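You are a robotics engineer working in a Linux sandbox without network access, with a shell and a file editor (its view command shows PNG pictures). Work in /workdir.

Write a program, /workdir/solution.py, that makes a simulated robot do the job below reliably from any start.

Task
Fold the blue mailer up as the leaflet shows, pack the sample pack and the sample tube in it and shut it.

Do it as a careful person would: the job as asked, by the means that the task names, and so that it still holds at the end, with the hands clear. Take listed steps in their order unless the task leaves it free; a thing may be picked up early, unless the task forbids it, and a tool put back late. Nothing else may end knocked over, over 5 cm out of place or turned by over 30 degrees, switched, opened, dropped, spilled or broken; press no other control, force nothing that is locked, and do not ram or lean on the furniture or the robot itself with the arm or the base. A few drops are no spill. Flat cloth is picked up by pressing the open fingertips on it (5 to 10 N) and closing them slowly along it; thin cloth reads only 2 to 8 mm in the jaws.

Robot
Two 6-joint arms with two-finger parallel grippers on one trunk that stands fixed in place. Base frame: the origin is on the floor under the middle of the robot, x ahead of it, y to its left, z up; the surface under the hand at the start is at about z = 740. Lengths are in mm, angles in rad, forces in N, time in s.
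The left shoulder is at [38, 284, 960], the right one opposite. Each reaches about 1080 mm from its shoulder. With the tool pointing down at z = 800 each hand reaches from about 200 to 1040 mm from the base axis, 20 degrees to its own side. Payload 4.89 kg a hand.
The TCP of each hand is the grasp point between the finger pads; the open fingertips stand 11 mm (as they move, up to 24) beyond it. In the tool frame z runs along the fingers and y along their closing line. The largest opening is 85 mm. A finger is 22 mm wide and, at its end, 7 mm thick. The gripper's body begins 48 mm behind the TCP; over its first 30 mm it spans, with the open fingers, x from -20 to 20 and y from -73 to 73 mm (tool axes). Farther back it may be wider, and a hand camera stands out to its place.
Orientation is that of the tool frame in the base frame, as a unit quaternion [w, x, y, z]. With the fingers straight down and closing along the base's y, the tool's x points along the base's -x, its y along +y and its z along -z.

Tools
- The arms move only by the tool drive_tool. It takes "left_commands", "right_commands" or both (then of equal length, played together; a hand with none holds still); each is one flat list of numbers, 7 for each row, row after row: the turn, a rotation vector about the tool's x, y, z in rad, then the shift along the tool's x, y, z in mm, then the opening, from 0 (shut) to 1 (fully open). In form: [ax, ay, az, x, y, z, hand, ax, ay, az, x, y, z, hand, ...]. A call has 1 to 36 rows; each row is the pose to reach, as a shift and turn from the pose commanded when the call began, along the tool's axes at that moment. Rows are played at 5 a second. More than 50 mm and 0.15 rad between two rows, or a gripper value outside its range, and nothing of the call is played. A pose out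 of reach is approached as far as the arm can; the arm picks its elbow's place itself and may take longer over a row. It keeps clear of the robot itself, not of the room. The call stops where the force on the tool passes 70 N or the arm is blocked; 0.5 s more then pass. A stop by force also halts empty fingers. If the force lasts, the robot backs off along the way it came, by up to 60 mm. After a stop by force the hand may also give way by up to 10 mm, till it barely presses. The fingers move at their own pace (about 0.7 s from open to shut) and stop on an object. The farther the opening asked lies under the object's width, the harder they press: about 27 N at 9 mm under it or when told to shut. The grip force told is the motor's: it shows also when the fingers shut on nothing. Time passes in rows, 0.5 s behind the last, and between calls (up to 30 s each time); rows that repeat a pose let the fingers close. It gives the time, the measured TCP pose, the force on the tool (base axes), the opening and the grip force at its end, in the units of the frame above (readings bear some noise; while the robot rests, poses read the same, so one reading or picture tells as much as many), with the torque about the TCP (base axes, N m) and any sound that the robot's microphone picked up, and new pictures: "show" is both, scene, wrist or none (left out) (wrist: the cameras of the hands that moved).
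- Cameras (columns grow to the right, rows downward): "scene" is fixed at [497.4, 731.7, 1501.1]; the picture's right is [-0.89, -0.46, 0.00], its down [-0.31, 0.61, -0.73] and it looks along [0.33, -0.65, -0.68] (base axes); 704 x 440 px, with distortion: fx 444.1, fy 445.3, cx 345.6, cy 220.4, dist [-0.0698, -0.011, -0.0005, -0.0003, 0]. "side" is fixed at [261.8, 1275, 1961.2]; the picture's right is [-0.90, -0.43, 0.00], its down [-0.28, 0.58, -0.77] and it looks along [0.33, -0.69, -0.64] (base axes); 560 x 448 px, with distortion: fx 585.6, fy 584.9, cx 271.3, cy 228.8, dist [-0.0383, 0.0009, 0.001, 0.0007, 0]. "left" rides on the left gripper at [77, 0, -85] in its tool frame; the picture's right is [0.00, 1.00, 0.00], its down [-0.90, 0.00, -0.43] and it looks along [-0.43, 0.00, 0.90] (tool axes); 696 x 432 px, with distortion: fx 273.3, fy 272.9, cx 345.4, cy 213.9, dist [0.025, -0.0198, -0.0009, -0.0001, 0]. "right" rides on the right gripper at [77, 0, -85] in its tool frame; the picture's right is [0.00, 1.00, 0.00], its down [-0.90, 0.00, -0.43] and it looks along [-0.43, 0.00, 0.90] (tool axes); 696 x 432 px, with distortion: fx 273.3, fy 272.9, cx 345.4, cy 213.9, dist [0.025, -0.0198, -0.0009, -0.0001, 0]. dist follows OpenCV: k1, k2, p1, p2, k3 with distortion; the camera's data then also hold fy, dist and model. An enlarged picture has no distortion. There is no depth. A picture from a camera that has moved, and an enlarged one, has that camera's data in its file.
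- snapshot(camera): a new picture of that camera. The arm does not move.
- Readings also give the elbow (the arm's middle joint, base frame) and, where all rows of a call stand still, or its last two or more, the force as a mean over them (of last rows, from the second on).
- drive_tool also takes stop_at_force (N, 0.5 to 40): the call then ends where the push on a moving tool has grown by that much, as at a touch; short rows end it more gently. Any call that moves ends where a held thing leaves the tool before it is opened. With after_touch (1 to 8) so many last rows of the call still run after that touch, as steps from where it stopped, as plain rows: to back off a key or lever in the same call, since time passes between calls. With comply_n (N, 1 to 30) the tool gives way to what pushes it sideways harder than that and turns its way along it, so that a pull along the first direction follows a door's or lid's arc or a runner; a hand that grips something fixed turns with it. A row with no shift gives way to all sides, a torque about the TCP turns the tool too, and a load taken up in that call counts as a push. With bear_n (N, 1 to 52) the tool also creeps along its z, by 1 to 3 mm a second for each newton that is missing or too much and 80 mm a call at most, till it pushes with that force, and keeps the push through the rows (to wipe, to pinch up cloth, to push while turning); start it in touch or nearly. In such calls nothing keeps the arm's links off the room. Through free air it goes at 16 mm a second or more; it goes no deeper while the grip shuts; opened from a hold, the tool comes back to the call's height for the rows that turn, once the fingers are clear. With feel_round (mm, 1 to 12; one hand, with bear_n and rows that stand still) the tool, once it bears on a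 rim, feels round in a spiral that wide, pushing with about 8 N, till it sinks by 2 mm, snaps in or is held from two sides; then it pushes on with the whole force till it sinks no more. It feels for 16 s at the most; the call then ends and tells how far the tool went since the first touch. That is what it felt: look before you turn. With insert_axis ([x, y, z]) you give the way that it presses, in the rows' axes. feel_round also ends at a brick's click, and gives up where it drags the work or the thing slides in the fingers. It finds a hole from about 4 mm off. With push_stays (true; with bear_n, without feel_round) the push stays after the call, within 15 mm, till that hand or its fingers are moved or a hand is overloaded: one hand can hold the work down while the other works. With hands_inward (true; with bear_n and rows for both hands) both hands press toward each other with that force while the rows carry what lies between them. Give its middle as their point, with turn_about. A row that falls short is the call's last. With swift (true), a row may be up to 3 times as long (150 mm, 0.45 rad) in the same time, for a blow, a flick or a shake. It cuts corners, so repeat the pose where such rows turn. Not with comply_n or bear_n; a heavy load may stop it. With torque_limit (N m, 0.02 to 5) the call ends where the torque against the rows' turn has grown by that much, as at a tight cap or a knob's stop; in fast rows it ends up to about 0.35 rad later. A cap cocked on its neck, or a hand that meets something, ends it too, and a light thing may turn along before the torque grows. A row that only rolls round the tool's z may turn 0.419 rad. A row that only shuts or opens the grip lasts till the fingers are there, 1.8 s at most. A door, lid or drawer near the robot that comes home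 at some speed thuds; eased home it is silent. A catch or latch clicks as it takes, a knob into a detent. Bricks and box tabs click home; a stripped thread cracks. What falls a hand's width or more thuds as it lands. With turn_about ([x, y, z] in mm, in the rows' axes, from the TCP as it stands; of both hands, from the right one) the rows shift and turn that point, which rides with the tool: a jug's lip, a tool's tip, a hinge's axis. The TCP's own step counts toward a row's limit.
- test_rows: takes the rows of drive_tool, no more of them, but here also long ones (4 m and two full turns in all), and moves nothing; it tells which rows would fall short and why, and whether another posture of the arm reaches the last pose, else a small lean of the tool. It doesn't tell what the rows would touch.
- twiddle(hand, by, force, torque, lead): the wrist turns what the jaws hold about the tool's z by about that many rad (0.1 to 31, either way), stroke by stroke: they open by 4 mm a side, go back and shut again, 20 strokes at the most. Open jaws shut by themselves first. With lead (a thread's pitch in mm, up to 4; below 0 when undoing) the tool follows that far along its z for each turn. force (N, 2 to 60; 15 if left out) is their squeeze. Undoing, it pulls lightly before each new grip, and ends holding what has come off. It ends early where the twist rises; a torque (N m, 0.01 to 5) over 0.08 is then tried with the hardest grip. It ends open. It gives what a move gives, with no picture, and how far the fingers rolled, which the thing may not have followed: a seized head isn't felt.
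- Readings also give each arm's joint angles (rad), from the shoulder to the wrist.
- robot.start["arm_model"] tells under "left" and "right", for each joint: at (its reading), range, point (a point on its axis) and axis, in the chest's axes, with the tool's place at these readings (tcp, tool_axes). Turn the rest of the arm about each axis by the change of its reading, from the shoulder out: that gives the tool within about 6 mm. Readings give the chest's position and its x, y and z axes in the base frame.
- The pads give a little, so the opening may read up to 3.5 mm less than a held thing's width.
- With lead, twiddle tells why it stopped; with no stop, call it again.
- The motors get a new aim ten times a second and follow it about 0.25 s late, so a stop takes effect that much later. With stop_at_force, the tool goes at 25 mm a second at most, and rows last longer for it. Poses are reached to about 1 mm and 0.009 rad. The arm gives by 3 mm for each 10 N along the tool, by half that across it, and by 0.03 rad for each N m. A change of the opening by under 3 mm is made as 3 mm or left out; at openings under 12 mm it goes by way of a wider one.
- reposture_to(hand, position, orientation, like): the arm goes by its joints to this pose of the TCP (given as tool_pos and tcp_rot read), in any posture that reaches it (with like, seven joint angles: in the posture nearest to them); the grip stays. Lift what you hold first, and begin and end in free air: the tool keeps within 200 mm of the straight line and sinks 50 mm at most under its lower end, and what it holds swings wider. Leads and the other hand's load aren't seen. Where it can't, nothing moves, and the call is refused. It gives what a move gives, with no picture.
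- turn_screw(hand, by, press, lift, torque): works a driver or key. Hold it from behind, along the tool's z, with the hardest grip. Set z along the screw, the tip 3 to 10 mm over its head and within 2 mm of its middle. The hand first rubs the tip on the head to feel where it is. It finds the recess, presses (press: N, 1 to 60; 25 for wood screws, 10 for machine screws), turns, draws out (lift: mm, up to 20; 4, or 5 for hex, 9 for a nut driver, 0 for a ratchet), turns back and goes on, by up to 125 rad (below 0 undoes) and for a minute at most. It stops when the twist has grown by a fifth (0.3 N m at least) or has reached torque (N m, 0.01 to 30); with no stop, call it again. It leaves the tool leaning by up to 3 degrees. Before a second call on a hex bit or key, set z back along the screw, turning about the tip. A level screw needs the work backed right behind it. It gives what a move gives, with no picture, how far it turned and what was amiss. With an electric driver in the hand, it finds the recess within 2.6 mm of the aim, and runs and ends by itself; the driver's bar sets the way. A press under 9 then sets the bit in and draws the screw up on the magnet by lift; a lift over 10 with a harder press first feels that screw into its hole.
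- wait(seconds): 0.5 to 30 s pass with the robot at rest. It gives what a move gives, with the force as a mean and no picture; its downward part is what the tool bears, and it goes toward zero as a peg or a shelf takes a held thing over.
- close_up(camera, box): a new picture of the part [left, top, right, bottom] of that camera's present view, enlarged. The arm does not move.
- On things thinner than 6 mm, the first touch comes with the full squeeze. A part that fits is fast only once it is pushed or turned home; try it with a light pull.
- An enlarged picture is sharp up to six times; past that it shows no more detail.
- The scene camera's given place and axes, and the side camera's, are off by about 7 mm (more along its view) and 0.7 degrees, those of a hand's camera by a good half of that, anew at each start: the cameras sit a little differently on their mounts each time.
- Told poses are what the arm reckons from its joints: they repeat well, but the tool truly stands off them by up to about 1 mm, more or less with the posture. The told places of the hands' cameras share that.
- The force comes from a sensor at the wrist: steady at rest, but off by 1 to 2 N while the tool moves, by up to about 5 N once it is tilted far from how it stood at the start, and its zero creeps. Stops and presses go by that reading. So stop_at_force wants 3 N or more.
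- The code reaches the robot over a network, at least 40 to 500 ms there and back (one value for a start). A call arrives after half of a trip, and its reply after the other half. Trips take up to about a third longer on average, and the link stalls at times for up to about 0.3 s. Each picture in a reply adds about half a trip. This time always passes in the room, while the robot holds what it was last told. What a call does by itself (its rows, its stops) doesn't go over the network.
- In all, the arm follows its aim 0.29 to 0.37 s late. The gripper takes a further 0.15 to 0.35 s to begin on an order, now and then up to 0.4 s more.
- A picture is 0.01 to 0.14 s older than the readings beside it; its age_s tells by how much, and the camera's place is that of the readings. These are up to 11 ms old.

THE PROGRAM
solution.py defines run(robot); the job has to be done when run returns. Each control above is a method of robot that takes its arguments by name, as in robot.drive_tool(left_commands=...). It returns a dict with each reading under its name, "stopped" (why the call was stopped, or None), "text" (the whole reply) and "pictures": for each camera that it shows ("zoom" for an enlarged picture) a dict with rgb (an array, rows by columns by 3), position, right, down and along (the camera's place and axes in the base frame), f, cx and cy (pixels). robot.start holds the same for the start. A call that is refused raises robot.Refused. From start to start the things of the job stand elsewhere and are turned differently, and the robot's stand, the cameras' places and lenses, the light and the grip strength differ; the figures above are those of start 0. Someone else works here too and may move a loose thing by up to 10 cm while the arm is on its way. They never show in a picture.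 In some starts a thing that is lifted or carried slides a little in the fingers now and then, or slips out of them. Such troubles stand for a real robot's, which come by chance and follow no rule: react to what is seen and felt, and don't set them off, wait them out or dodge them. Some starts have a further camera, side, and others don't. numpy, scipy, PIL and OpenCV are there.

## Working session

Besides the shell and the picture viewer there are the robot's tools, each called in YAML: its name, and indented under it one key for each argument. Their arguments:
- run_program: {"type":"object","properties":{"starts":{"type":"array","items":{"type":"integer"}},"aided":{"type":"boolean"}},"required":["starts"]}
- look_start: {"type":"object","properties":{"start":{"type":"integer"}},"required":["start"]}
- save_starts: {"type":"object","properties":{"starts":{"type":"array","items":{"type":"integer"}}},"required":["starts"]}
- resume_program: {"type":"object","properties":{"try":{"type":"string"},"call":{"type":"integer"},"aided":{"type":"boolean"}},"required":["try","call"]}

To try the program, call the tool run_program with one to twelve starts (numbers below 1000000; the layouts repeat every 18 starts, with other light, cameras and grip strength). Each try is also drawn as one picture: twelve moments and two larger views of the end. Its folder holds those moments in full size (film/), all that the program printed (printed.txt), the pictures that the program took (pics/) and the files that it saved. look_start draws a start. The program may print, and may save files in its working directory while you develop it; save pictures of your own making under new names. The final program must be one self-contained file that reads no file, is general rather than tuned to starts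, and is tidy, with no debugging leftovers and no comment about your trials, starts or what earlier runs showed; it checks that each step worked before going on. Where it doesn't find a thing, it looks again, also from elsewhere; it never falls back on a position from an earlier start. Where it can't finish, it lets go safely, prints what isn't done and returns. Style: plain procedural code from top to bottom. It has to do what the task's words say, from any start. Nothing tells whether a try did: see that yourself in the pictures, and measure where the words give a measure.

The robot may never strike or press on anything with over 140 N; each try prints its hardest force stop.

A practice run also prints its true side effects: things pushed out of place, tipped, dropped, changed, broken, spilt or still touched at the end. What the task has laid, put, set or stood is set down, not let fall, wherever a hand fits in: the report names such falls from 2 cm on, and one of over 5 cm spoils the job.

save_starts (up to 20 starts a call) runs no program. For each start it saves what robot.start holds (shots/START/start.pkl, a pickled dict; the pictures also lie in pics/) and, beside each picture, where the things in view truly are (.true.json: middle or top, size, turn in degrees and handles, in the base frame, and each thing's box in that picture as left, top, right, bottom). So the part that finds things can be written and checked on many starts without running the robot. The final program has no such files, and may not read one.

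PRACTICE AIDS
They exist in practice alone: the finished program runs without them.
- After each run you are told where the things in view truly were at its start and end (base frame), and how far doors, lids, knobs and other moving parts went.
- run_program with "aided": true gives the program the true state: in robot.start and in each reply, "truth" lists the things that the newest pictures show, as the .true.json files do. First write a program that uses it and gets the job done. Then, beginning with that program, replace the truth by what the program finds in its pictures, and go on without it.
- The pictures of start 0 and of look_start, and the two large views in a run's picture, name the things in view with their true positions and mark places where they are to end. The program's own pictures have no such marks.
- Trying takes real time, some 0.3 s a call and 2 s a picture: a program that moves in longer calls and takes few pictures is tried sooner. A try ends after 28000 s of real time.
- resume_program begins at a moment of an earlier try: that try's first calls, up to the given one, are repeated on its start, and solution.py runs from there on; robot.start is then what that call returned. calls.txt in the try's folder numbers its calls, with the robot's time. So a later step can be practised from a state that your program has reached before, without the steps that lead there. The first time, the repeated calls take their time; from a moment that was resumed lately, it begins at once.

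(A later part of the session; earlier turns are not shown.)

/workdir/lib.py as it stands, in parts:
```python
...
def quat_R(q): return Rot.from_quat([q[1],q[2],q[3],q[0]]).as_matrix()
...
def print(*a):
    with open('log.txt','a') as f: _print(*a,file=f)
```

```bash
cd /workdir; cat $(ls -d runs/* | tail -1)/log.txt | cut -c1-110
```

```text
[2] t=34.2 hold | l tip=[-19.5, -138.2, -1.5] e=[0.6, -0.2, 0.5] F=[-0.3, 2.6, -1.3] w=0.0 | r tip=[14.8, 29.9
[3] t=36.2 137 | l tip=[-19.2, -34.2, 30.3] e=[0.8, -0.5, 1.4] F=[1.3, -1.6, 0.7] w=0.0
    held ([695.0, 94.0, 741.0], -92.0, 0) fw=133 rbe=1 rlw=1
[3] t=44.8 wait | l tip=[-19.3, -33.9, 30.2] e=[0.7, -0.2, 1.3] F=[1.0, -0.8, 0.8] w=0.0
[4] t=46.4  | l tip=[-19.6, -99.2, 33.9] e=[0.5, -0.1, 0.1] F=[0.1, 2.6, -1.5] w=0.0
    free ([696.0, 94.0, 741.0], -92.0, 0) fw=79 rbe=1 rlw=1
[5] t=48.4 137 | l tip=[-19.4, -34.2, 30.0] e=[0.6, -0.5, 1.1] F=[0.3, -0.5, 0.7] w=0.0
    held ([696.0, 94.0, 741.0], -92.0, 0) fw=134 rbe=1 rlw=1
[6] t=49.9  | l tip=[-20.1, -99.0, 33.9] e=[0.0, 0.1, 0.1] F=[-0.1, 2.3, -0.8] w=0.0
    free ([696.0, 94.0, 741.0], -92.0, 0) fw=79 rbe=1 rlw=1
[7] t=51.9 137 | l tip=[-19.8, -33.9, 29.9] e=[0.3, -0.2, 1.0] F=[1.0, 0.1, 1.9] w=0.0
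    held ([696.0, 94.0, 741.0], -92.0, 0) fw=134 rbe=1 rlw=1
[8] t=53.5  | l tip=[-20.3, -99.3, 34.4] e=[-0.2, -0.2, 0.6] F=[-0.2, 2.3, -0.6] w=0.0
    free ([696.0, 94.0, 741.0], -92.0, 0) fw=79 rbe=1 rlw=1
[9] t=55.5 137 | l tip=[-19.5, -33.9, 30.0] e=[0.6, -0.2, 1.1] F=[0.4, 0.4, 1.3] w=0.0
    held ([696.0, 94.0, 741.0], -92.0, 0) fw=134 rbe=1 rlw=1
[9] t=76.1 wait | l tip=[-19.6, -33.8, 29.9] e=[0.5, -0.1, 1.0] F=[0.3, 0.5, 1.4] w=0.0
[10] t=77.8  | l tip=[-19.7, -98.5, 34.0] e=[0.4, 0.6, 0.2] F=[-0.3, 2.3, -1.1] w=0.0
    free ([696.0, 94.0, 741.0], -92.0, 0) fw=80 rbe=1 rlw=1
[11] t=79.8 137 | l tip=[-20.0, -34.0, 30.0] e=[0.1, -0.3, 1.1] F=[-0.5, 1.1, 1.4] w=0.0
    held ([696.0, 94.0, 741.0], -92.0, 0) fw=134 rbe=1 rlw=1
[11] t=110.5 wait | l tip=[-19.7, -34.4, 29.9] e=[0.4, -0.7, 1.0] F=[-0.3, 0.9, 1.3] w=0.0
[12] t=112.1  | l tip=[-19.8, -99.5, 33.9] e=[0.3, -0.4, 0.1] F=[-0.0, 2.4, -1.0] w=0.0
    free ([696.0, 94.0, 741.0], -92.0, 0) fw=80 rbe=1 rlw=1
[13] t=114.0 137 | l tip=[-19.8, -34.0, 29.9] e=[0.3, -0.3, 1.0] F=[0.1, -0.5, 1.2] w=0.0
    held ([696.0, 94.0, 741.0], -92.0, 0) fw=134 rbe=1 rlw=1
[14] t=115.6  | l tip=[-20.1, -99.7, 34.0] e=[0.0, -0.6, 0.2] F=[-0.3, 2.4, -0.9] w=0.0
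    free ([696.0, 94.0, 741.0], -92.0, 0) fw=80 rbe=1 rlw=1
[16] t=121.3 ear start | l tip=[-140.0, -125.2, 29.4] e=[0.1, -0.1, 0.4] F=[0.6, 0.1, -0.2] w=50.0 | r tip=[19
     ([695.0, 93.0, 741.0], -92.0, 0) fw=80 rbe=1
[17] t=122.9 (38, 15) | l tip=[-137.9, -74.1, 34.1] e=[0.3, 0.1, 0.7] F=[0.1, -1.1, -0.8] w=49.6
     ([696.0, 93.0, 741.0], -92.0, 0) fw=91 lfe=37 rbe=1
[18] t=124.1 (15, 32) | l tip=[-115.0, -57.0, 35.9] e=[0.2, 0.3, 1.0] F=[-0.3, -0.7, -0.3] w=49.6
     ([696.0, 93.0, 741.0], -92.0, 0) fw=90 lfe=85 rbe=1
[19] t=125.5 (-25, 36) | l tip=[-74.9, -52.8, 35.7] e=[0.3, 0.5, 0.4] F=[-0.5, 0.3, 0.3] w=50.0
     ([696.0, 93.0, 741.0], -92.0, 0) fw=79 lfe=134 rbe=1
[20] t=126.9 (20, 24) | l tip=[-74.4, -56.1, 35.2] e=[0.8, 0.1, 0.1] F=[0.7, -0.3, -0.7] w=24.4
     ([696.0, 93.0, 741.0], -92.0, 0) fw=82 lfe=151 rbe=1
0.5
[21] t=128.9 (10, 12) | l tip=[-74.7, -60.2, 35.0] e=[0.4, 0.1, 0.3] F=[0.5, 0.4, -0.9] w=11.2
     ([696.0, 93.0, 741.0], -92.0, 0) fw=84 lfe=168 rbe=1
0.6
[22] t=130.2 (3, 0) | l tip=[-74.5, -60.7, 35.3] e=[0.6, 0.5, 0.9] F=[-0.6, 1.1, 2.0] w=8.0
     ([696.0, 93.0, 741.0], -92.0, 0) fw=85 lfe=172 rbe=1
26.8
[23] t=132.0  | l tip=[-75.1, -68.8, 81.7] e=[-0.1, -0.5, 0.5] F=[0.1, -0.1, -0.4] w=40.0
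    free ([696.0, 93.0, 741.0], -92.0, 0) fw=72 lfe=96 rbe=1
    10s ([696.0, 93.0, 741.0], -92.0, 0) fw=72 lfe=95 rbe=1
```

```bash
cd /workdir
cat > kin.py <<'E'
import numpy as np
def ik(hand,p,R):
    """joint angles (6), link points; None if out of reach"""
    sg=1 if hand=='left' else -1
    B=np.array([60.,420.*sg,960.]); z=R[:,2]; W=p-242*z; d=W-B; r=np.hypot(d[0],d[1])
    if r<140: return None
    az=np.arctan2(d[1],d[0])+sg*np.arcsin(134/r)
    a=np.array([np.cos(az),np.sin(az),0]); n=np.array([-a[1],a[0],0])
    a5=np.cross(z,n); s5=np.linalg.norm(a5)
    if s5<1e-3: return None
    a5/=s5
    W2=W-100*a5; W1=W2+sg*127*n
    x=(W1-B)@a; h=W1[2]-B[2]; L=np.hypot(x,h)
    slack=817-L
    c=np.clip((L*L-425**2-392**2)/(2*425*392),-1,1); q3=np.arccos(c)
    q2=np.arctan2(x,h)-np.arctan2(392*np.sin(q3),425+392*np.cos(q3))
    E=B+425*(np.sin(q2)*a+np.cos(q2)*np.array([0,0,1.]))
    pitch=np.arctan2(-a5[2],a5@a); q4=q2+q3-pitch
    q5=np.arccos(np.clip(-sg*(z@n),-1,1))
    q6=-sg*np.arctan2(np.cross(-a5,R[:,0])@z,-a5@R[:,0])*-1
    return dict(q=np.array([-sg*az,q2,q3,q4,q5,q6]),slack=slack,B=B,E=E,W1=W1,W2=W2,W=W,n=n*sg,a5=a5,z=z)
def capsules(k,p):
    n=k['n']; z=k['z']
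    return [(k['B']-138*n,k['E']-138*n,55),(k['E']-170*n,k['E']+30*n,62),(k['E']-7*n,k['W1'],42),(k['W1']+50*n,k['W2'],42),
            (k['W2']-50*k['a5'],k['W'],42),(k['W']-50*z,p-110*z,40)]
if __name__=='__main__':
    import pickle
    from lib import quat_R
    for s in (0,5,7):
        d=pickle.load(open(f'shots/{s}/start.pkl','rb'))
        for h in ('left','right'):
            k=ik(h,np.array(d[h+'_tool_pos']),quat_R(d[h+'_tcp_rot'])); print(np.round(k['q'],3),d[h+'_joint angles'])
    k=ik('left',np.array([772.2,111.5,1015.7]),quat_R([-0.182,0,0.983,0.002])); print(np.round(k['q'],3),k['slack'],[0.213,1.145,0.059,0.843,1.497,0.199])
E
python3 kin.py
```

```text
[ 0.158  0.04   1.878  1.92   1.571 -0.158] [0.157, 0.04, 0.0, 1.878, 1.92, 1.573, 0.159]
[ 0.004  0.299  1.41   1.709  1.571 -0.004] [0.005, 0.3, 0.0, 1.408, 1.707, 1.571, 0.005]
[-0.869 -0.282  2.168  1.886  1.571  0.869] [-0.871, -0.283, 0.0, 2.168, 1.885, 1.571, -0.869]
[-0.922 -0.306  2.013  1.709  1.572  0.922] [-0.922, -0.305, 0.0, 2.012, 1.709, 1.571, -0.922]
[ 0.2    0.045  1.699  1.744  1.571 -0.2  ] [0.201, 0.045, 0.0, 1.698, 1.742, 1.571, 0.199]
[-0.871 -0.194  2.139  1.945  1.571  0.873] [-0.871, -0.194, 0.0, 2.138, 1.946, 1.571, -0.873]
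[ 0.213  1.139  0.07   0.849  1.499 -0.199] 0.49676072775139346 [0.213, 1.145, 0.059, 0.843, 1.497, 0.199]
```

```bash
cd /workdir; ls -la; cat lib.py; cat kin.py; cat solution.py
```

```text
total 56
drwxr-xr-x  7 agent agent 4096 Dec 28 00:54 .
drwxr-xr-x 22 root  root  4096 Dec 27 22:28 ..
drwxr-xr-x  2 agent agent 4096 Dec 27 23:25 __pycache__
-rw-r--r--  1 agent agent 1686 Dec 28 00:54 kin.py
-rw-r--r--  1 agent agent 5371 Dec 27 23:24 lib.py
drwxr-xr-x  2 agent agent 4096 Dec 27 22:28 pics
drwxr-xr-x 15 agent agent 4096 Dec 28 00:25 runs
drwxr-xr-x 20 agent agent 4096 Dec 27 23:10 shots
-rw-r--r--  1 agent agent 1830 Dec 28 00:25 solution.py
drwxr-xr-x  3 agent agent 4096 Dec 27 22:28 start0
-rw-r--r--  1 agent agent  996 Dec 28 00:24 tmp1.py
-rw-r--r--  1 agent agent 1393 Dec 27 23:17 vis.py
import numpy as np, json, pickle
from scipy.spatial.transform import Rotation as Rot
S = {}
def quat_R(q): return Rot.from_quat([q[1],q[2],q[3],q[0]]).as_matrix()
def R_quat(R):
    q=Rot.from_matrix(R).as_quat(); return [float(q[3]),float(q[0]),float(q[1]),float(q[2])]
def unit(v):
    v=np.asarray(v,float); return v/np.linalg.norm(v)
def rot(axis,deg): return Rot.from_rotvec(unit(axis)*np.radians(deg)).as_matrix()
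def frame(z,x):
    z=unit(z); x=np.asarray(x,float); x=unit(x-z*(x@z)); return np.column_stack([x,np.cross(z,x),z])
def tip_len(w):
    return 11+np.sqrt(57.5**2-(37-(85.4-w)/2)**2)-44
def init(robot):
    S['robot']=robot; S['last']=robot.start; S['n']=0
    for h in ('left','right'):
        sync(h); S[h+'_w']=min(85.,robot.start[h+'_opening'])
        if S[h+'_w']<2: S[h+'_w']=0.
def sync(h):
    r=S['last']; S[h]=(np.array(r[h+'_tool_pos'],float),quat_R(r[h+'_tcp_rot']))
def pose(h): return (S[h][0].copy(),S[h][1].copy(),S[h+'_w'])
def nrows(a,b,step,turn):
    d=np.linalg.norm(b[0]-a[0]); t=Rot.from_matrix(a[1].T@b[1]).magnitude()
    return max(1,int(np.ceil(max(d/step,t/turn)-1e-6)))
def between(a,b,f):
    return (a[0]+(b[0]-a[0])*f, a[1]@Rot.from_rotvec(Rot.from_matrix(a[1].T@b[1]).as_rotvec()*f).as_matrix(), b[2])
def go(left=None,right=None,step=40.,turn=0.14,show='none',**kw):
    paths={h:(p if isinstance(p,list) else [p]) for h,p in (('left',left),('right',right)) if p is not None}
    n=max(len(p) for p in paths.values())
    for h in paths: paths[h]=[pose(h)]+paths[h]+[paths[h][-1]]*(n-len(paths[h]))
    rows={h:[] for h in paths}
    for i in range(n):
        k=max(nrows(p[i],p[i+1],step,turn) for p in paths.values())
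        for h,p in paths.items(): rows[h]+=[between(p[i],p[i+1],(j+1)/k) for j in range(k)]
    total=len(next(iter(rows.values())))
    for a in range(0,total,36):
        args={}
        for h in rows:
            p0,R0=S[h]; flat=[]
            for p,R,w in rows[h][a:a+36]:
                flat+=list(Rot.from_matrix(R0.T@R).as_rotvec())+list(R0.T@(p-p0))+[min(1,max(0,w/85))]
            args[h+'_commands']=[float(v) for v in flat]
        r=S['robot'].drive_tool(show=show if a+36>=total else 'none',**args,**kw); S['last']=r; S['n']+=1
        for h in rows:
            p,R,w=rows[h][a:a+36][-1]; S[h]=(p,R); S[h+'_w']=w
            if r['stopped'] or 'bear_n' in kw: sync(h)
        if r['stopped']:
            print('  STOP',r['stopped']); break
    return r
def report(tag=''):
    r=S['last']; s=f"[{S['n']}] t={r['time_s']} {tag}"
    for h in ('left','right'):
        if h+'_tool_pos' in r:
            e=np.array(r[h+'_tool_pos'])-S[h][0]
            s+=f" | {h[0]} p={r[h+'_tool_pos']} e={np.round(e,1).tolist()} F={r[h+'_wrist_force']} w={r[h+'_opening']}"
    print(s)
def save(name,obj): pickle.dump(obj,open(name,'wb'))
def truth(name='blue mailer'):
    for t in S['last'].get('truth',[]):
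        if t['name']==name or t['name']=='blue mailer '+name: return t
def angles(tag=''):
    tr=S['last'].get('truth',[]); m=truth()
    sh=lambda n:''.join(w[0] for w in n.replace('blue mailer ','').split())
    print('   ',tag,(m['centre'],m['yaw'],m['tilt']) if m else None,' '.join(f"{sh(t['name'])}={t['now']:.0f}" for t in sorted(tr,key=lambda t:t['name']) if 'now' in t and abs(t['now'])>0.5))
def set_frame(c,yaw):
    a=np.radians(yaw); S['M']=np.array([[np.cos(a),-np.sin(a),0],[np.sin(a),np.cos(a),0],[0,0,1]]); S['O']=np.array([c[0],c[1],740.])
def true_frame():
    m=truth(); c=np.array(m['centre'][:2],float); num=0; den=0
    for t in S['last']['truth']:
        if 'pivot' in t:
            q={'left outer wall':(-103.2,0),'right outer wall':(103.2,0),'front wall':(0,-61.4),'back wall':(0,61.4)}.get(t['name'][12:])
            if q is not None:
                d=np.array(t['pivot'][:2])-c; num+=q[0]*d[1]-q[1]*d[0]; den+=q[0]*d[0]+q[1]*d[1]
    y=np.degrees(np.arctan2(num,den)) if den or num else m['yaw']
    y=m['yaw']+np.clip((y-m['yaw']+180)%360-180,-.5,.5)
    set_frame(c,y)
def tip(p,z=(0,0,-1),x=(0,-1,0),w=0):
    R=S['M']@frame(z,x); return (S['O']+S['M']@np.array(p,float)-R[:,2]*tip_len(w),R,w)
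def where(h):
    r=S['last']; R=quat_R(r[h+'_tcp_rot']); P=np.array(r[h+'_tool_pos'])+R[:,2]*tip_len(max(0,r[h+'_opening']))
    return S['M'].T@(P-S['O'])
def rep(tag='',hands=('left','right')):
    r=S['last']; s=f"[{S['n']}] t={r['time_s']} {tag}"
    for h in hands:
        e=S['M'].T@(np.array(r[h+'_tool_pos'])-S[h][0])
        s+=f" | {h[0]} tip={np.round(where(h),1).tolist()} e={np.round(e,1).tolist()} F={np.round(S['M'].T@r[h+'_wrist_force'],1).tolist()} w={r[h+'_opening']}"
    print(s)
    for l in r['text'].split('\n'):
        if ':' not in l or not any(l.startswith(k) for k in ('time_s','left_','right_','chest','left joints','right joints')): print('      >',l[:260])
def zoom(cam,P,half=60):
    c=S['robot'].start['pictures'][cam] if 'cams' not in S else S['cams'][cam]
    d=S['O']+S['M']@np.array(P,float)-c['position']; z=d@c['along']
    x=c['f']*(d@c['right'])/z+c['cx']; y=c['f']*(d@c['down'])/z+c['cy']; h=half*c['f']/z
    H,W=c['rgb'].shape[:2]
    r=S['robot'].close_up(camera=cam,box=[int(max(0,x-h*1.6)),int(max(0,y-h)),int(min(W,x+h*1.6)),int(min(H,y+h))]); S['n']+=1
    if 'truth' in r: S['last']['truth']=r['truth']
    return r
_print=print
def print(*a):
    with open('log.txt','a') as f: _print(*a,file=f)
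import numpy as np
def ik(hand,p,R):
    """joint angles (6), link points; None if out of reach"""
    sg=1 if hand=='left' else -1
    B=np.array([60.,420.*sg,960.]); z=R[:,2]; W=p-242*z; d=W-B; r=np.hypot(d[0],d[1])
    if r<140: return None
    az=np.arctan2(d[1],d[0])+sg*np.arcsin(134/r)
    a=np.array([np.cos(az),np.sin(az),0]); n=np.array([-a[1],a[0],0])
    a5=np.cross(z,n); s5=np.linalg.norm(a5)
    if s5<1e-3: return None
    a5/=s5
    W2=W-100*a5; W1=W2+sg*127*n
    x=(W1-B)@a; h=W1[2]-B[2]; L=np.hypot(x,h)
    slack=817-L
    c=np.clip((L*L-425**2-392**2)/(2*425*392),-1,1); q3=np.arccos(c)
    q2=np.arctan2(x,h)-np.arctan2(392*np.sin(q3),425+392*np.cos(q3))
    E=B+425*(np.sin(q2)*a+np.cos(q2)*np.array([0,0,1.]))
    pitch=np.arctan2(-a5[2],a5@a); q4=q2+q3-pitch
    q5=np.arccos(np.clip(-sg*(z@n),-1,1))
    q6=-sg*np.arctan2(np.cross(-a5,R[:,0])@z,-a5@R[:,0])*-1
    return dict(q=np.array([-sg*az,q2,q3,q4,q5,q6]),slack=slack,B=B,E=E,W1=W1,W2=W2,W=W,n=n*sg,a5=a5,z=z)
def capsules(k,p):
    n=k['n']; z=k['z']
    return [(k['B']-138*n,k['E']-138*n,55),(k['E']-170*n,k['E']+30*n,62),(k['E']-7*n,k['W1'],42),(k['W1']+50*n,k['W2'],42),
            (k['W2']-50*k['a5'],k['W'],42),(k['W']-50*z,p-110*z,40)]
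if __name__=='__main__':
    import pickle
    from lib import quat_R
    for s in (0,5,7):
        d=pickle.load(open(f'shots/{s}/start.pkl','rb'))
        for h in ('left','right'):
            k=ik(h,np.array(d[h+'_tool_pos']),quat_R(d[h+'_tcp_rot'])); print(np.round(k['q'],3),d[h+'_joint angles'])
    k=ik('left',np.array([772.2,111.5,1015.7]),quat_R([-0.182,0,0.983,0.002])); print(np.round(k['q'],3),k['slack'],[0.213,1.145,0.059,0.843,1.497,0.199])
import sys, os, time
sys.path.insert(0,'/workdir')
from lib import *
def run(robot):
    init(robot); true_frame()
    H=lambda z: tip([15,30,z],z=(-0.4,-0.1,-1),x=(1,0,0))
    T=lambda v,z,u=-20: tip([u,v,z],z=(0.2,0.7,-0.7),x=(0,-1,0))
    def A(th,r=48):
        a=np.radians(th); v=-61.4-r*np.cos(a)-1.5*np.sin(a); z=1.5+r*np.sin(a)-1.5*np.cos(a)
        return T(v-7.8,z-7.8)
    p,R,w=pose('right')
    go(right=[(p+[0,0,30],R,w),H(40),H(16)],left=[T(-170,20),T(-170,-2),T(-138,-2)],show='scene'); go(right=H(-4),step=8); rep('hold')
    true_frame()
    for th,hold in ((137,8),(137,0),(137,0),(137,20),(137,30),(137,0)):
        go(left=[A(a,58 if a<25 else 50) for a in np.linspace(12 if truth('front wall')['now']<20 else 60,th,6)],step=25); rep(th,['left']); angles('held')
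        if hold: S['last']=robot.wait(seconds=hold); rep('wait',['left'])
        go(left=[A(a,50) for a in (100,75,55)],step=25); rep('',['left']); angles('free')
    true_frame()
    K=lambda z: tip([20,-42.5,z],z=(-0.3,0,-1),x=(0,-1,0))
    th=np.radians(85); sv=np.array([0,-np.cos(th),np.sin(th)]); nv=np.array([0,np.sin(th),np.cos(th)])
    def E(a,b,w=50,s=33):
        return tip(np.array([-100-a,-61.4,1.5])+s*sv+(b-w/2)*nv,z=-sv,x=(-1,0,0),w=w)
    go(left=[T(-150,60),E(40,-36,s=70),E(40,-36)],right=[H(90),K(90),K(15)]); go(right=K(-4),step=8); rep('ear start'); angles()
    for a,b in ((38,15),(15,32),(-25,36)):
        go(left=E(a,b),step=15); rep((a,b),['left']); angles()
    if truth('left front ear')['now']<80: return
    for b,w in ((20,24),(10,12),(3,0)):
        go(left=[E(-25,b,w)]*3,step=15); rep((b,w),['left']); angles(); print(S['last']['left_grasp_force'])
    go(left=[E(-25,20,40)]*3+[E(-25,20,40,s=80)],step=25,show='scene'); rep('',['left']); angles('free')
    S['last']=robot.wait(seconds=10); angles('10s')
```

```bash
cd /workdir; ls runs; ls start0 start0/pics; cat vis.py; cat shots/16/pics/*scene*.true.json | head -150
```

```text
002_start17
003_start16
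004_start16
005_start16
006_start16
007_start16
008_start16
009_start16
010_start16
011_start16
012_start16
013_start16
014_start16
start0:
pics

start0/pics:
000_left.json
000_left.png
000_right.json
000_right.png
000_scene.json
000_scene.png
000_side.json
000_side.png
import numpy as np, cv2, json
def loadpic(path):
    d=json.load(open(path[:-4]+'.json')); d['rgb']=cv2.imread(path)[:,:,::-1].copy()
    for k in ('position','right','down','along'): d[k]=np.array(d[k],float)
    return d
def project(cam,P):
    d=np.asarray(P,float)-cam['position']; z=np.maximum(d@cam['along'],1e-3)
    x=d@cam['right']/z; y=d@cam['down']/z
    if cam.get('dist') is not None:
        k1,k2,p1,p2,k3=cam['dist']; r2=np.minimum(x*x+y*y,2.5); s=1+k1*r2+k2*r2*r2+k3*r2**3
        x,y=x*s+2*p1*x*y+p2*(r2+2*x*x), y*s+p1*(r2+2*y*y)+2*p2*x*y
    return np.stack([cam['f']*x+cam['cx'],cam.get('fy',cam['f'])*y+cam['cy']],-1)
def ortho(cam,c,yaw,ur,vr,res=2,z=743):
    a=np.radians(yaw); U=np.array([np.cos(a),np.sin(a),0]); V=np.array([-np.sin(a),np.cos(a),0])
    u=np.arange(ur[0],ur[1],1/res); v=np.arange(vr[1],vr[0],-1/res)
    P=np.array([c[0],c[1],z])+u[None,:,None]*U+v[:,None,None]*V
    q=project(cam,P).astype(np.float32)
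    return cv2.remap(cam['rgb'],q[...,0],q[...,1],cv2.INTER_CUBIC)
def sheet(paths,out,cols=2,w=None):
    ims=[cv2.imread(p) if isinstance(p,str) else p for p in paths]
    H,W=ims[0].shape[:2]
    if w: H=int(H*w/W); W=w
    ims=[cv2.resize(i,(W,H),interpolation=cv2.INTER_AREA) for i in ims]
    while len(ims)%cols: ims.append(np.zeros_like(ims[0]))
    cv2.imwrite(out,np.vstack([np.hstack(ims[i:i+cols]) for i in range(0,len(ims),cols)]))
{"time_s": 0.0, "things": [{"name": "blue mailer", "centre": [704.0, 94.0, 741.0], "size": [206.0, 123.0, 3.0], "yaw": -87.0, "tilt": 0, "foot_top_z": [740.0, 743.0], "box": [320, 253, 404, 319]}, {"name": "sample pack", "centre": [906.0, 374.0, 749.0], "size": [85.0, 52.0, 19.0], "yaw": 177.0, "tilt": 0, "foot_top_z": [740.0, 759.0], "box": [187, 314, 239, 350]}, {"name": "blue mailer inside", "top": [708.0, 94.0, 743.0], "size": [162.0, 96.0], "yaw": -87.0}, {"name": "sample tube", "centre": [719.0, -324.0, 748.0], "size": [136.0, 26.0, 17.0], "yaw": -150.0, "tilt": 0, "foot_top_z": [740.0, 757.0], "box": [394, 194, 443, 204]}, {"name": "blue mailer left inner wall", "centre": [691.0, 298.0, 741.0], "handles": [[690.0, 321.0, 741.0]], "moves": "turns", "axis": [1.0, 0.06, 0.0], "pivot": [693.0, 267.0, 741.0], "now": 0.0, "shut_open": [90.0, 0.0], "box": [295, 325, 362, 362]}, {"name": "blue mailer left wall top", "centre": [694.0, 263.0, 741.0], "moves": "turns", "axis": [1.0, 0.06, 0.0], "pivot": [694.0, 260.0, 741.0], "now": 0.0, "shut_open": [90.0, 0.0], "box": [307, 323, 363, 341]}, {"name": "blue mailer left outer wall", "centre": [696.0, 229.0, 741.0], "moves": "turns", "axis": [1.0, 0.06, 0.0], "pivot": [698.0, 197.0, 741.0], "now": 0.0, "shut_open": [90.0, 0.0], "box": [306, 305, 375, 340]}, {"name": "blue mailer right inner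 wall", "centre": [716.0, -110.0, 741.0], "handles": [[718.0, -133.0, 741.0]], "moves": "turns", "axis": [-1.0, -0.06, 0.0], "pivot": [714.0, -79.0, 741.0], "now": 0.0, "shut_open": [90.0, 0.0], "box": [366, 227, 417, 249]}, {"name": "blue mailer right front ear", "centre": [620.0, -39.0, 741.0], "handles": [[625.0, -61.0, 741.0]], "moves": "turns", "axis": [-1.0, -0.06, 0.0], "pivot": [616.0, -12.0, 741.0], "now": -0.0, "shut_open": [90.0, 0.0], "box": [405, 253, 431, 271]}, {"name": "blue mailer left front ear", "centre": [605.0, 215.0, 741.0], "handles": [[607.0, 238.0, 741.0]], "moves": "turns", "axis": [1.0, 0.06, 0.0], "pivot": [604.0, 188.0, 741.0], "now": -0.0, "shut_open": [90.0, 0.0], "box": [368, 318, 404, 342]}, {"name": "blue mailer right wall top", "centre": [714.0, -76.0, 741.0], "moves": "turns", "axis": [-1.0, -0.06, 0.0], "pivot": [714.0, -72.0, 741.0], "now": 0.0, "shut_open": [90.0, 0.0], "box": [365, 239, 412, 251]}, {"name": "blue mailer left back ear", "centre": [788.0, 227.0, 741.0], "handles": [[782.0, 248.0, 741.0]], "moves": "turns", "axis": [1.0, 0.06, 0.0], "pivot": [791.0, 199.0, 741.0], "now": 0.0, "shut_open": [90.0, 0.0], "box": [289, 297, 319, 320]}, {"name": "blue mailer right outer wall", "centre": [712.0, -41.0, 741.0], "moves": "turns", "axis": [-1.0, -0.06, 0.0], "pivot": [710.0, -9.0, 741.0], "now": 0.0, "shut_open": [90.0, 0.0], "box": [355, 240, 413, 265]}, {"name": "blue mailer left lid wing", "centre": [882.0, 220.0, 741.0], "handles": [[893.0, 244.0, 741.0]], "moves": "turns", "axis": [1.0, 0.06, 0.0], "pivot": [881.0, 197.0, 741.0], "now": 0.0, "shut_open": [90.0, 0.0], "box": [245, 282, 294, 304]}, {"name": "blue mailer right back ear", "centre": [803.0, -28.0, 741.0], "handles": [[801.0, -50.0, 741.0]], "moves": "turns", "axis":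 [-1.0, -0.06, 0.0], "pivot": [804.0, 0.0, 741.0], "now": 0.0, "shut_open": [90.0, 0.0], "box": [333, 238, 361, 254]}, {"name": "blue mailer front wall", "centre": [611.0, 88.0, 741.0], "moves": "turns", "axis": [-0.06, 1.0, 0.0], "pivot": [643.0, 90.0, 741.0], "now": 0.0, "shut_open": [90.0, 0.0], "box": [376, 266, 430, 326]}]}
```

View /workdir/start0/pics/000_scene.png

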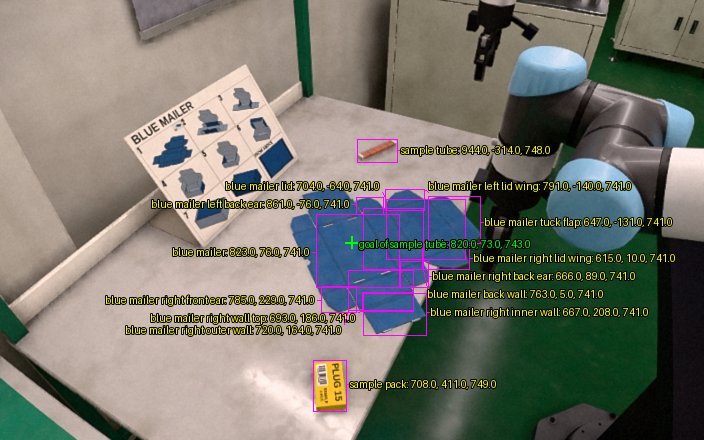

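```bash
cd /workdir; ls pics; ls runs/014_start16 runs/014_start16/*; cat runs/014_start16/log.txt | cut -c1-220 | head -70; python3 -c "
import mujoco; print(mujoco.__version__)"; nproc; free -m
```

```text
runs/014_start16/calls.txt
runs/014_start16/film.png
runs/014_start16/log.txt
runs/014_start16/printed.txt
runs/014_start16/solution.py

runs/014_start16:
calls.txt
film
film.png
log.txt
pics
printed.txt
solution.py

runs/014_start16/film:
00_30s.png
01_33s.png
02_45s.png
03_50s.png
04_55s.png
05_76s.png
06_110s.png
07_120s.png
08_127s.png
09_132s.png
10_143s.png
11_143s.png

runs/014_start16/pics:
022_scene.json
022_scene.png
054_scene.json
054_scene.png
[2] t=34.2 hold | l tip=[-19.5, -138.2, -1.5] e=[0.6, -0.2, 0.5] F=[-0.3, 2.6, -1.3] w=0.0 | r tip=[14.8, 29.9, 6.2] e=[-0.2, -0.2, 10.2] F=[2.4, -5.5, 21.0] w=0.0
[3] t=36.2 137 | l tip=[-19.2, -34.2, 30.3] e=[0.8, -0.5, 1.4] F=[1.3, -1.6, 0.7] w=0.0
    held ([695.0, 94.0, 741.0], -92.0, 0) fw=133 rbe=1 rlw=1
[3] t=44.8 wait | l tip=[-19.3, -33.9, 30.2] e=[0.7, -0.2, 1.3] F=[1.0, -0.8, 0.8] w=0.0
[4] t=46.4  | l tip=[-19.6, -99.2, 33.9] e=[0.5, -0.1, 0.1] F=[0.1, 2.6, -1.5] w=0.0
    free ([696.0, 94.0, 741.0], -92.0, 0) fw=79 rbe=1 rlw=1
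[5] t=48.4 137 | l tip=[-19.4, -34.2, 30.0] e=[0.6, -0.5, 1.1] F=[0.3, -0.5, 0.7] w=0.0
    held ([696.0, 94.0, 741.0], -92.0, 0) fw=134 rbe=1 rlw=1
[6] t=49.9  | l tip=[-20.1, -99.0, 33.9] e=[0.0, 0.1, 0.1] F=[-0.1, 2.3, -0.8] w=0.0
    free ([696.0, 94.0, 741.0], -92.0, 0) fw=79 rbe=1 rlw=1
[7] t=51.9 137 | l tip=[-19.8, -33.9, 29.9] e=[0.3, -0.2, 1.0] F=[1.0, 0.1, 1.9] w=0.0
    held ([696.0, 94.0, 741.0], -92.0, 0) fw=134 rbe=1 rlw=1
[8] t=53.5  | l tip=[-20.3, -99.3, 34.4] e=[-0.2, -0.2, 0.6] F=[-0.2, 2.3, -0.6] w=0.0
    free ([696.0, 94.0, 741.0], -92.0, 0) fw=79 rbe=1 rlw=1
[9] t=55.5 137 | l tip=[-19.5, -33.9, 30.0] e=[0.6, -0.2, 1.1] F=[0.4, 0.4, 1.3] w=0.0
    held ([696.0, 94.0, 741.0], -92.0, 0) fw=134 rbe=1 rlw=1
[9] t=76.1 wait | l tip=[-19.6, -33.8, 29.9] e=[0.5, -0.1, 1.0] F=[0.3, 0.5, 1.4] w=0.0
[10] t=77.8  | l tip=[-19.7, -98.5, 34.0] e=[0.4, 0.6, 0.2] F=[-0.3, 2.3, -1.1] w=0.0
    free ([696.0, 94.0, 741.0], -92.0, 0) fw=80 rbe=1 rlw=1
[11] t=79.8 137 | l tip=[-20.0, -34.0, 30.0] e=[0.1, -0.3, 1.1] F=[-0.5, 1.1, 1.4] w=0.0
    held ([696.0, 94.0, 741.0], -92.0, 0) fw=134 rbe=1 rlw=1
[11] t=110.5 wait | l tip=[-19.7, -34.4, 29.9] e=[0.4, -0.7, 1.0] F=[-0.3, 0.9, 1.3] w=0.0
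[12] t=112.1  | l tip=[-19.8, -99.5, 33.9] e=[0.3, -0.4, 0.1] F=[-0.0, 2.4, -1.0] w=0.0
    free ([696.0, 94.0, 741.0], -92.0, 0) fw=80 rbe=1 rlw=1
[13] t=114.0 137 | l tip=[-19.8, -34.0, 29.9] e=[0.3, -0.3, 1.0] F=[0.1, -0.5, 1.2] w=0.0
    held ([696.0, 94.0, 741.0], -92.0, 0) fw=134 rbe=1 rlw=1
[14] t=115.6  | l tip=[-20.1, -99.7, 34.0] e=[0.0, -0.6, 0.2] F=[-0.3, 2.4, -0.9] w=0.0
    free ([696.0, 94.0, 741.0], -92.0, 0) fw=80 rbe=1 rlw=1
[16] t=121.3 ear start | l tip=[-140.0, -125.2, 29.4] e=[0.1, -0.1, 0.4] F=[0.6, 0.1, -0.2] w=50.0 | r tip=[19.5, -42.4, 2.9] e=[-0.4, 0.0, 6.9] F=[1.8, -3.3, 15.7] w=0.0
     ([695.0, 93.0, 741.0], -92.0, 0) fw=80 rbe=1
[17] t=122.9 (38, 15) | l tip=[-137.9, -74.1, 34.1] e=[0.3, 0.1, 0.7] F=[0.1, -1.1, -0.8] w=49.6
     ([696.0, 93.0, 741.0], -92.0, 0) fw=91 lfe=37 rbe=1
[18] t=124.1 (15, 32) | l tip=[-115.0, -57.0, 35.9] e=[0.2, 0.3, 1.0] F=[-0.3, -0.7, -0.3] w=49.6
     ([696.0, 93.0, 741.0], -92.0, 0) fw=90 lfe=85 rbe=1
[19] t=125.5 (-25, 36) | l tip=[-74.9, -52.8, 35.7] e=[0.3, 0.5, 0.4] F=[-0.5, 0.3, 0.3] w=50.0
     ([696.0, 93.0, 741.0], -92.0, 0) fw=79 lfe=134 rbe=1
[20] t=126.9 (20, 24) | l tip=[-74.4, -56.1, 35.2] e=[0.8, 0.1, 0.1] F=[0.7, -0.3, -0.7] w=24.4
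     ([696.0, 93.0, 741.0], -92.0, 0) fw=82 lfe=151 rbe=1
0.5
[21] t=128.9 (10, 12) | l tip=[-74.7, -60.2, 35.0] e=[0.4, 0.1, 0.3] F=[0.5, 0.4, -0.9] w=11.2
     ([696.0, 93.0, 741.0], -92.0, 0) fw=84 lfe=168 rbe=1
0.6
[22] t=130.2 (3, 0) | l tip=[-74.5, -60.7, 35.3] e=[0.6, 0.5, 0.9] F=[-0.6, 1.1, 2.0] w=8.0
     ([696.0, 93.0, 741.0], -92.0, 0) fw=85 lfe=172 rbe=1
26.8
[23] t=132.0  | l tip=[-75.1, -68.8, 81.7] e=[-0.1, -0.5, 0.5] F=[0.1, -0.1, -0.4] w=40.0
    free ([696.0, 93.0, 741.0], -92.0, 0) fw=72 lfe=96 rbe=1
    10s ([696.0, 93.0, 741.0], -92.0, 0) fw=72 lfe=95 rbe=1
3.10.0
2
               total        used        free      shared  buff/cache   available
Mem:            3984         287        3734          13         169        3697
Swap:              0           0           0
```

```bash
cd /workdir; ls runs/002_start17/pics runs/003_start16/pics; ls /tmp/*.png 2>/dev/null; for i in $(seq 0 17); do python3 - <<EOF
import json,glob
T={}
for f in glob.glob('shots/$i/pics/*.true.json'):
    for t in json.load(open(f))['things']: T[t['name']]=t
g=lambda n:(T[n]['centre'][:2],T[n]['yaw']) if n in T else None
print($i,g('blue mailer'),g('sample pack'),g('sample tube'),[n for n in T if not n.startswith('blue') and not n.startswith('sample')], len(glob.glob('shots/$i/pics/*.png')))
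EOF
done
```

```text
runs/002_start17/pics:
000_left.json
000_left.png
000_right.json
000_right.png
000_scene.json
000_scene.png
000_side.json
000_side.png
001_zoom.json
001_zoom.png
002_zoom.json
002_zoom.png
003_zoom.json
003_zoom.png
004_zoom.json
004_zoom.png
005_zoom.json
005_zoom.png

runs/003_start16/pics:
000_left.json
000_left.png
000_right.json
000_right.png
000_scene.json
000_scene.png
000_side.json
000_side.png
001_left.json
001_left.png
001_right.json
001_right.png
001_scene.json
001_scene.png
002_left.json
002_left.png
003_left.json
003_left.png
004_zoom.json
004_zoom.png
005_zoom.json
005_zoom.png
006_zoom.json
006_zoom.png
007_zoom.json
007_zoom.png
008_zoom.json
008_zoom.png
009_zoom.json
009_zoom.png
010_left.json
010_left.png
012_zoom.json
012_zoom.png
013_zoom.json
013_zoom.png
/tmp/a.png
/tmp/m0.png
/tmp/m1.png
/tmp/m2.png
0 ([823.0, 76.0], 140.0) ([708.0, 411.0], 123.0) ([944.0, -314.0], 65.0) [] 4
1 ([729.0, 58.0], -114.0) ([698.0, 376.0], 166.0) ([756.0, -350.0], -64.0) [] 4
2 ([760.0, 2.0], -63.0) ([717.0, 403.0], 158.0) ([766.0, -338.0], -49.0) [] 4
3 ([759.0, 23.0], -63.0) ([705.0, 383.0], -156.0) ([782.0, -297.0], 141.0) [] 4
4 ([820.0, 30.0], 32.0) ([808.0, 428.0], -172.0) ([747.0, -313.0], -56.0) [] 4
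5 ([718.0, -52.0], -96.0) ([843.0, 305.0], -1.0) ([859.0, -289.0], 163.0) [] 4
6 ([702.0, 147.0], -75.0) ([741.0, 554.0], 171.0) ([762.0, -258.0], 56.0) [] 4
7 ([750.0, -47.0], -61.0) ([866.0, 358.0], -140.0) ([890.0, -383.0], 91.0) [] 4
8 ([746.0, -67.0], -55.0) ([794.0, 280.0], 130.0) ([814.0, -353.0], -37.0) [] 4
9 ([726.0, 102.0], -64.0) ([744.0, 337.0], 90.0) ([740.0, -263.0], 1.0) [] 4
10 ([721.0, 0.0], -73.0) ([896.0, 341.0], -80.0) ([814.0, -311.0], 15.0) [] 4
11 ([717.0, -78.0], -83.0) ([826.0, 311.0], 167.0) ([782.0, -349.0], -178.0) [] 4
12 ([758.0, -5.0], -115.0) ([780.0, 306.0], 178.0) ([969.0, -342.0], 23.0) [] 4
13 ([762.0, 68.0], -54.0) ([739.0, 453.0], 16.0) ([777.0, -278.0], -114.0) [] 4
14 ([769.0, 3.0], -131.0) ([897.0, 361.0], 41.0) ([747.0, -311.0], 110.0) [] 4
15 ([710.0, 154.0], -101.0) ([914.0, 525.0], 30.0) ([782.0, -155.0], 119.0) [] 4
16 ([704.0, 94.0], -87.0) ([906.0, 374.0], 177.0) ([719.0, -324.0], -150.0) [] 4
17 ([713.0, -33.0], -95.0) ([739.0, 266.0], -25.0) ([945.0, -298.0], -164.0) [] 4
```

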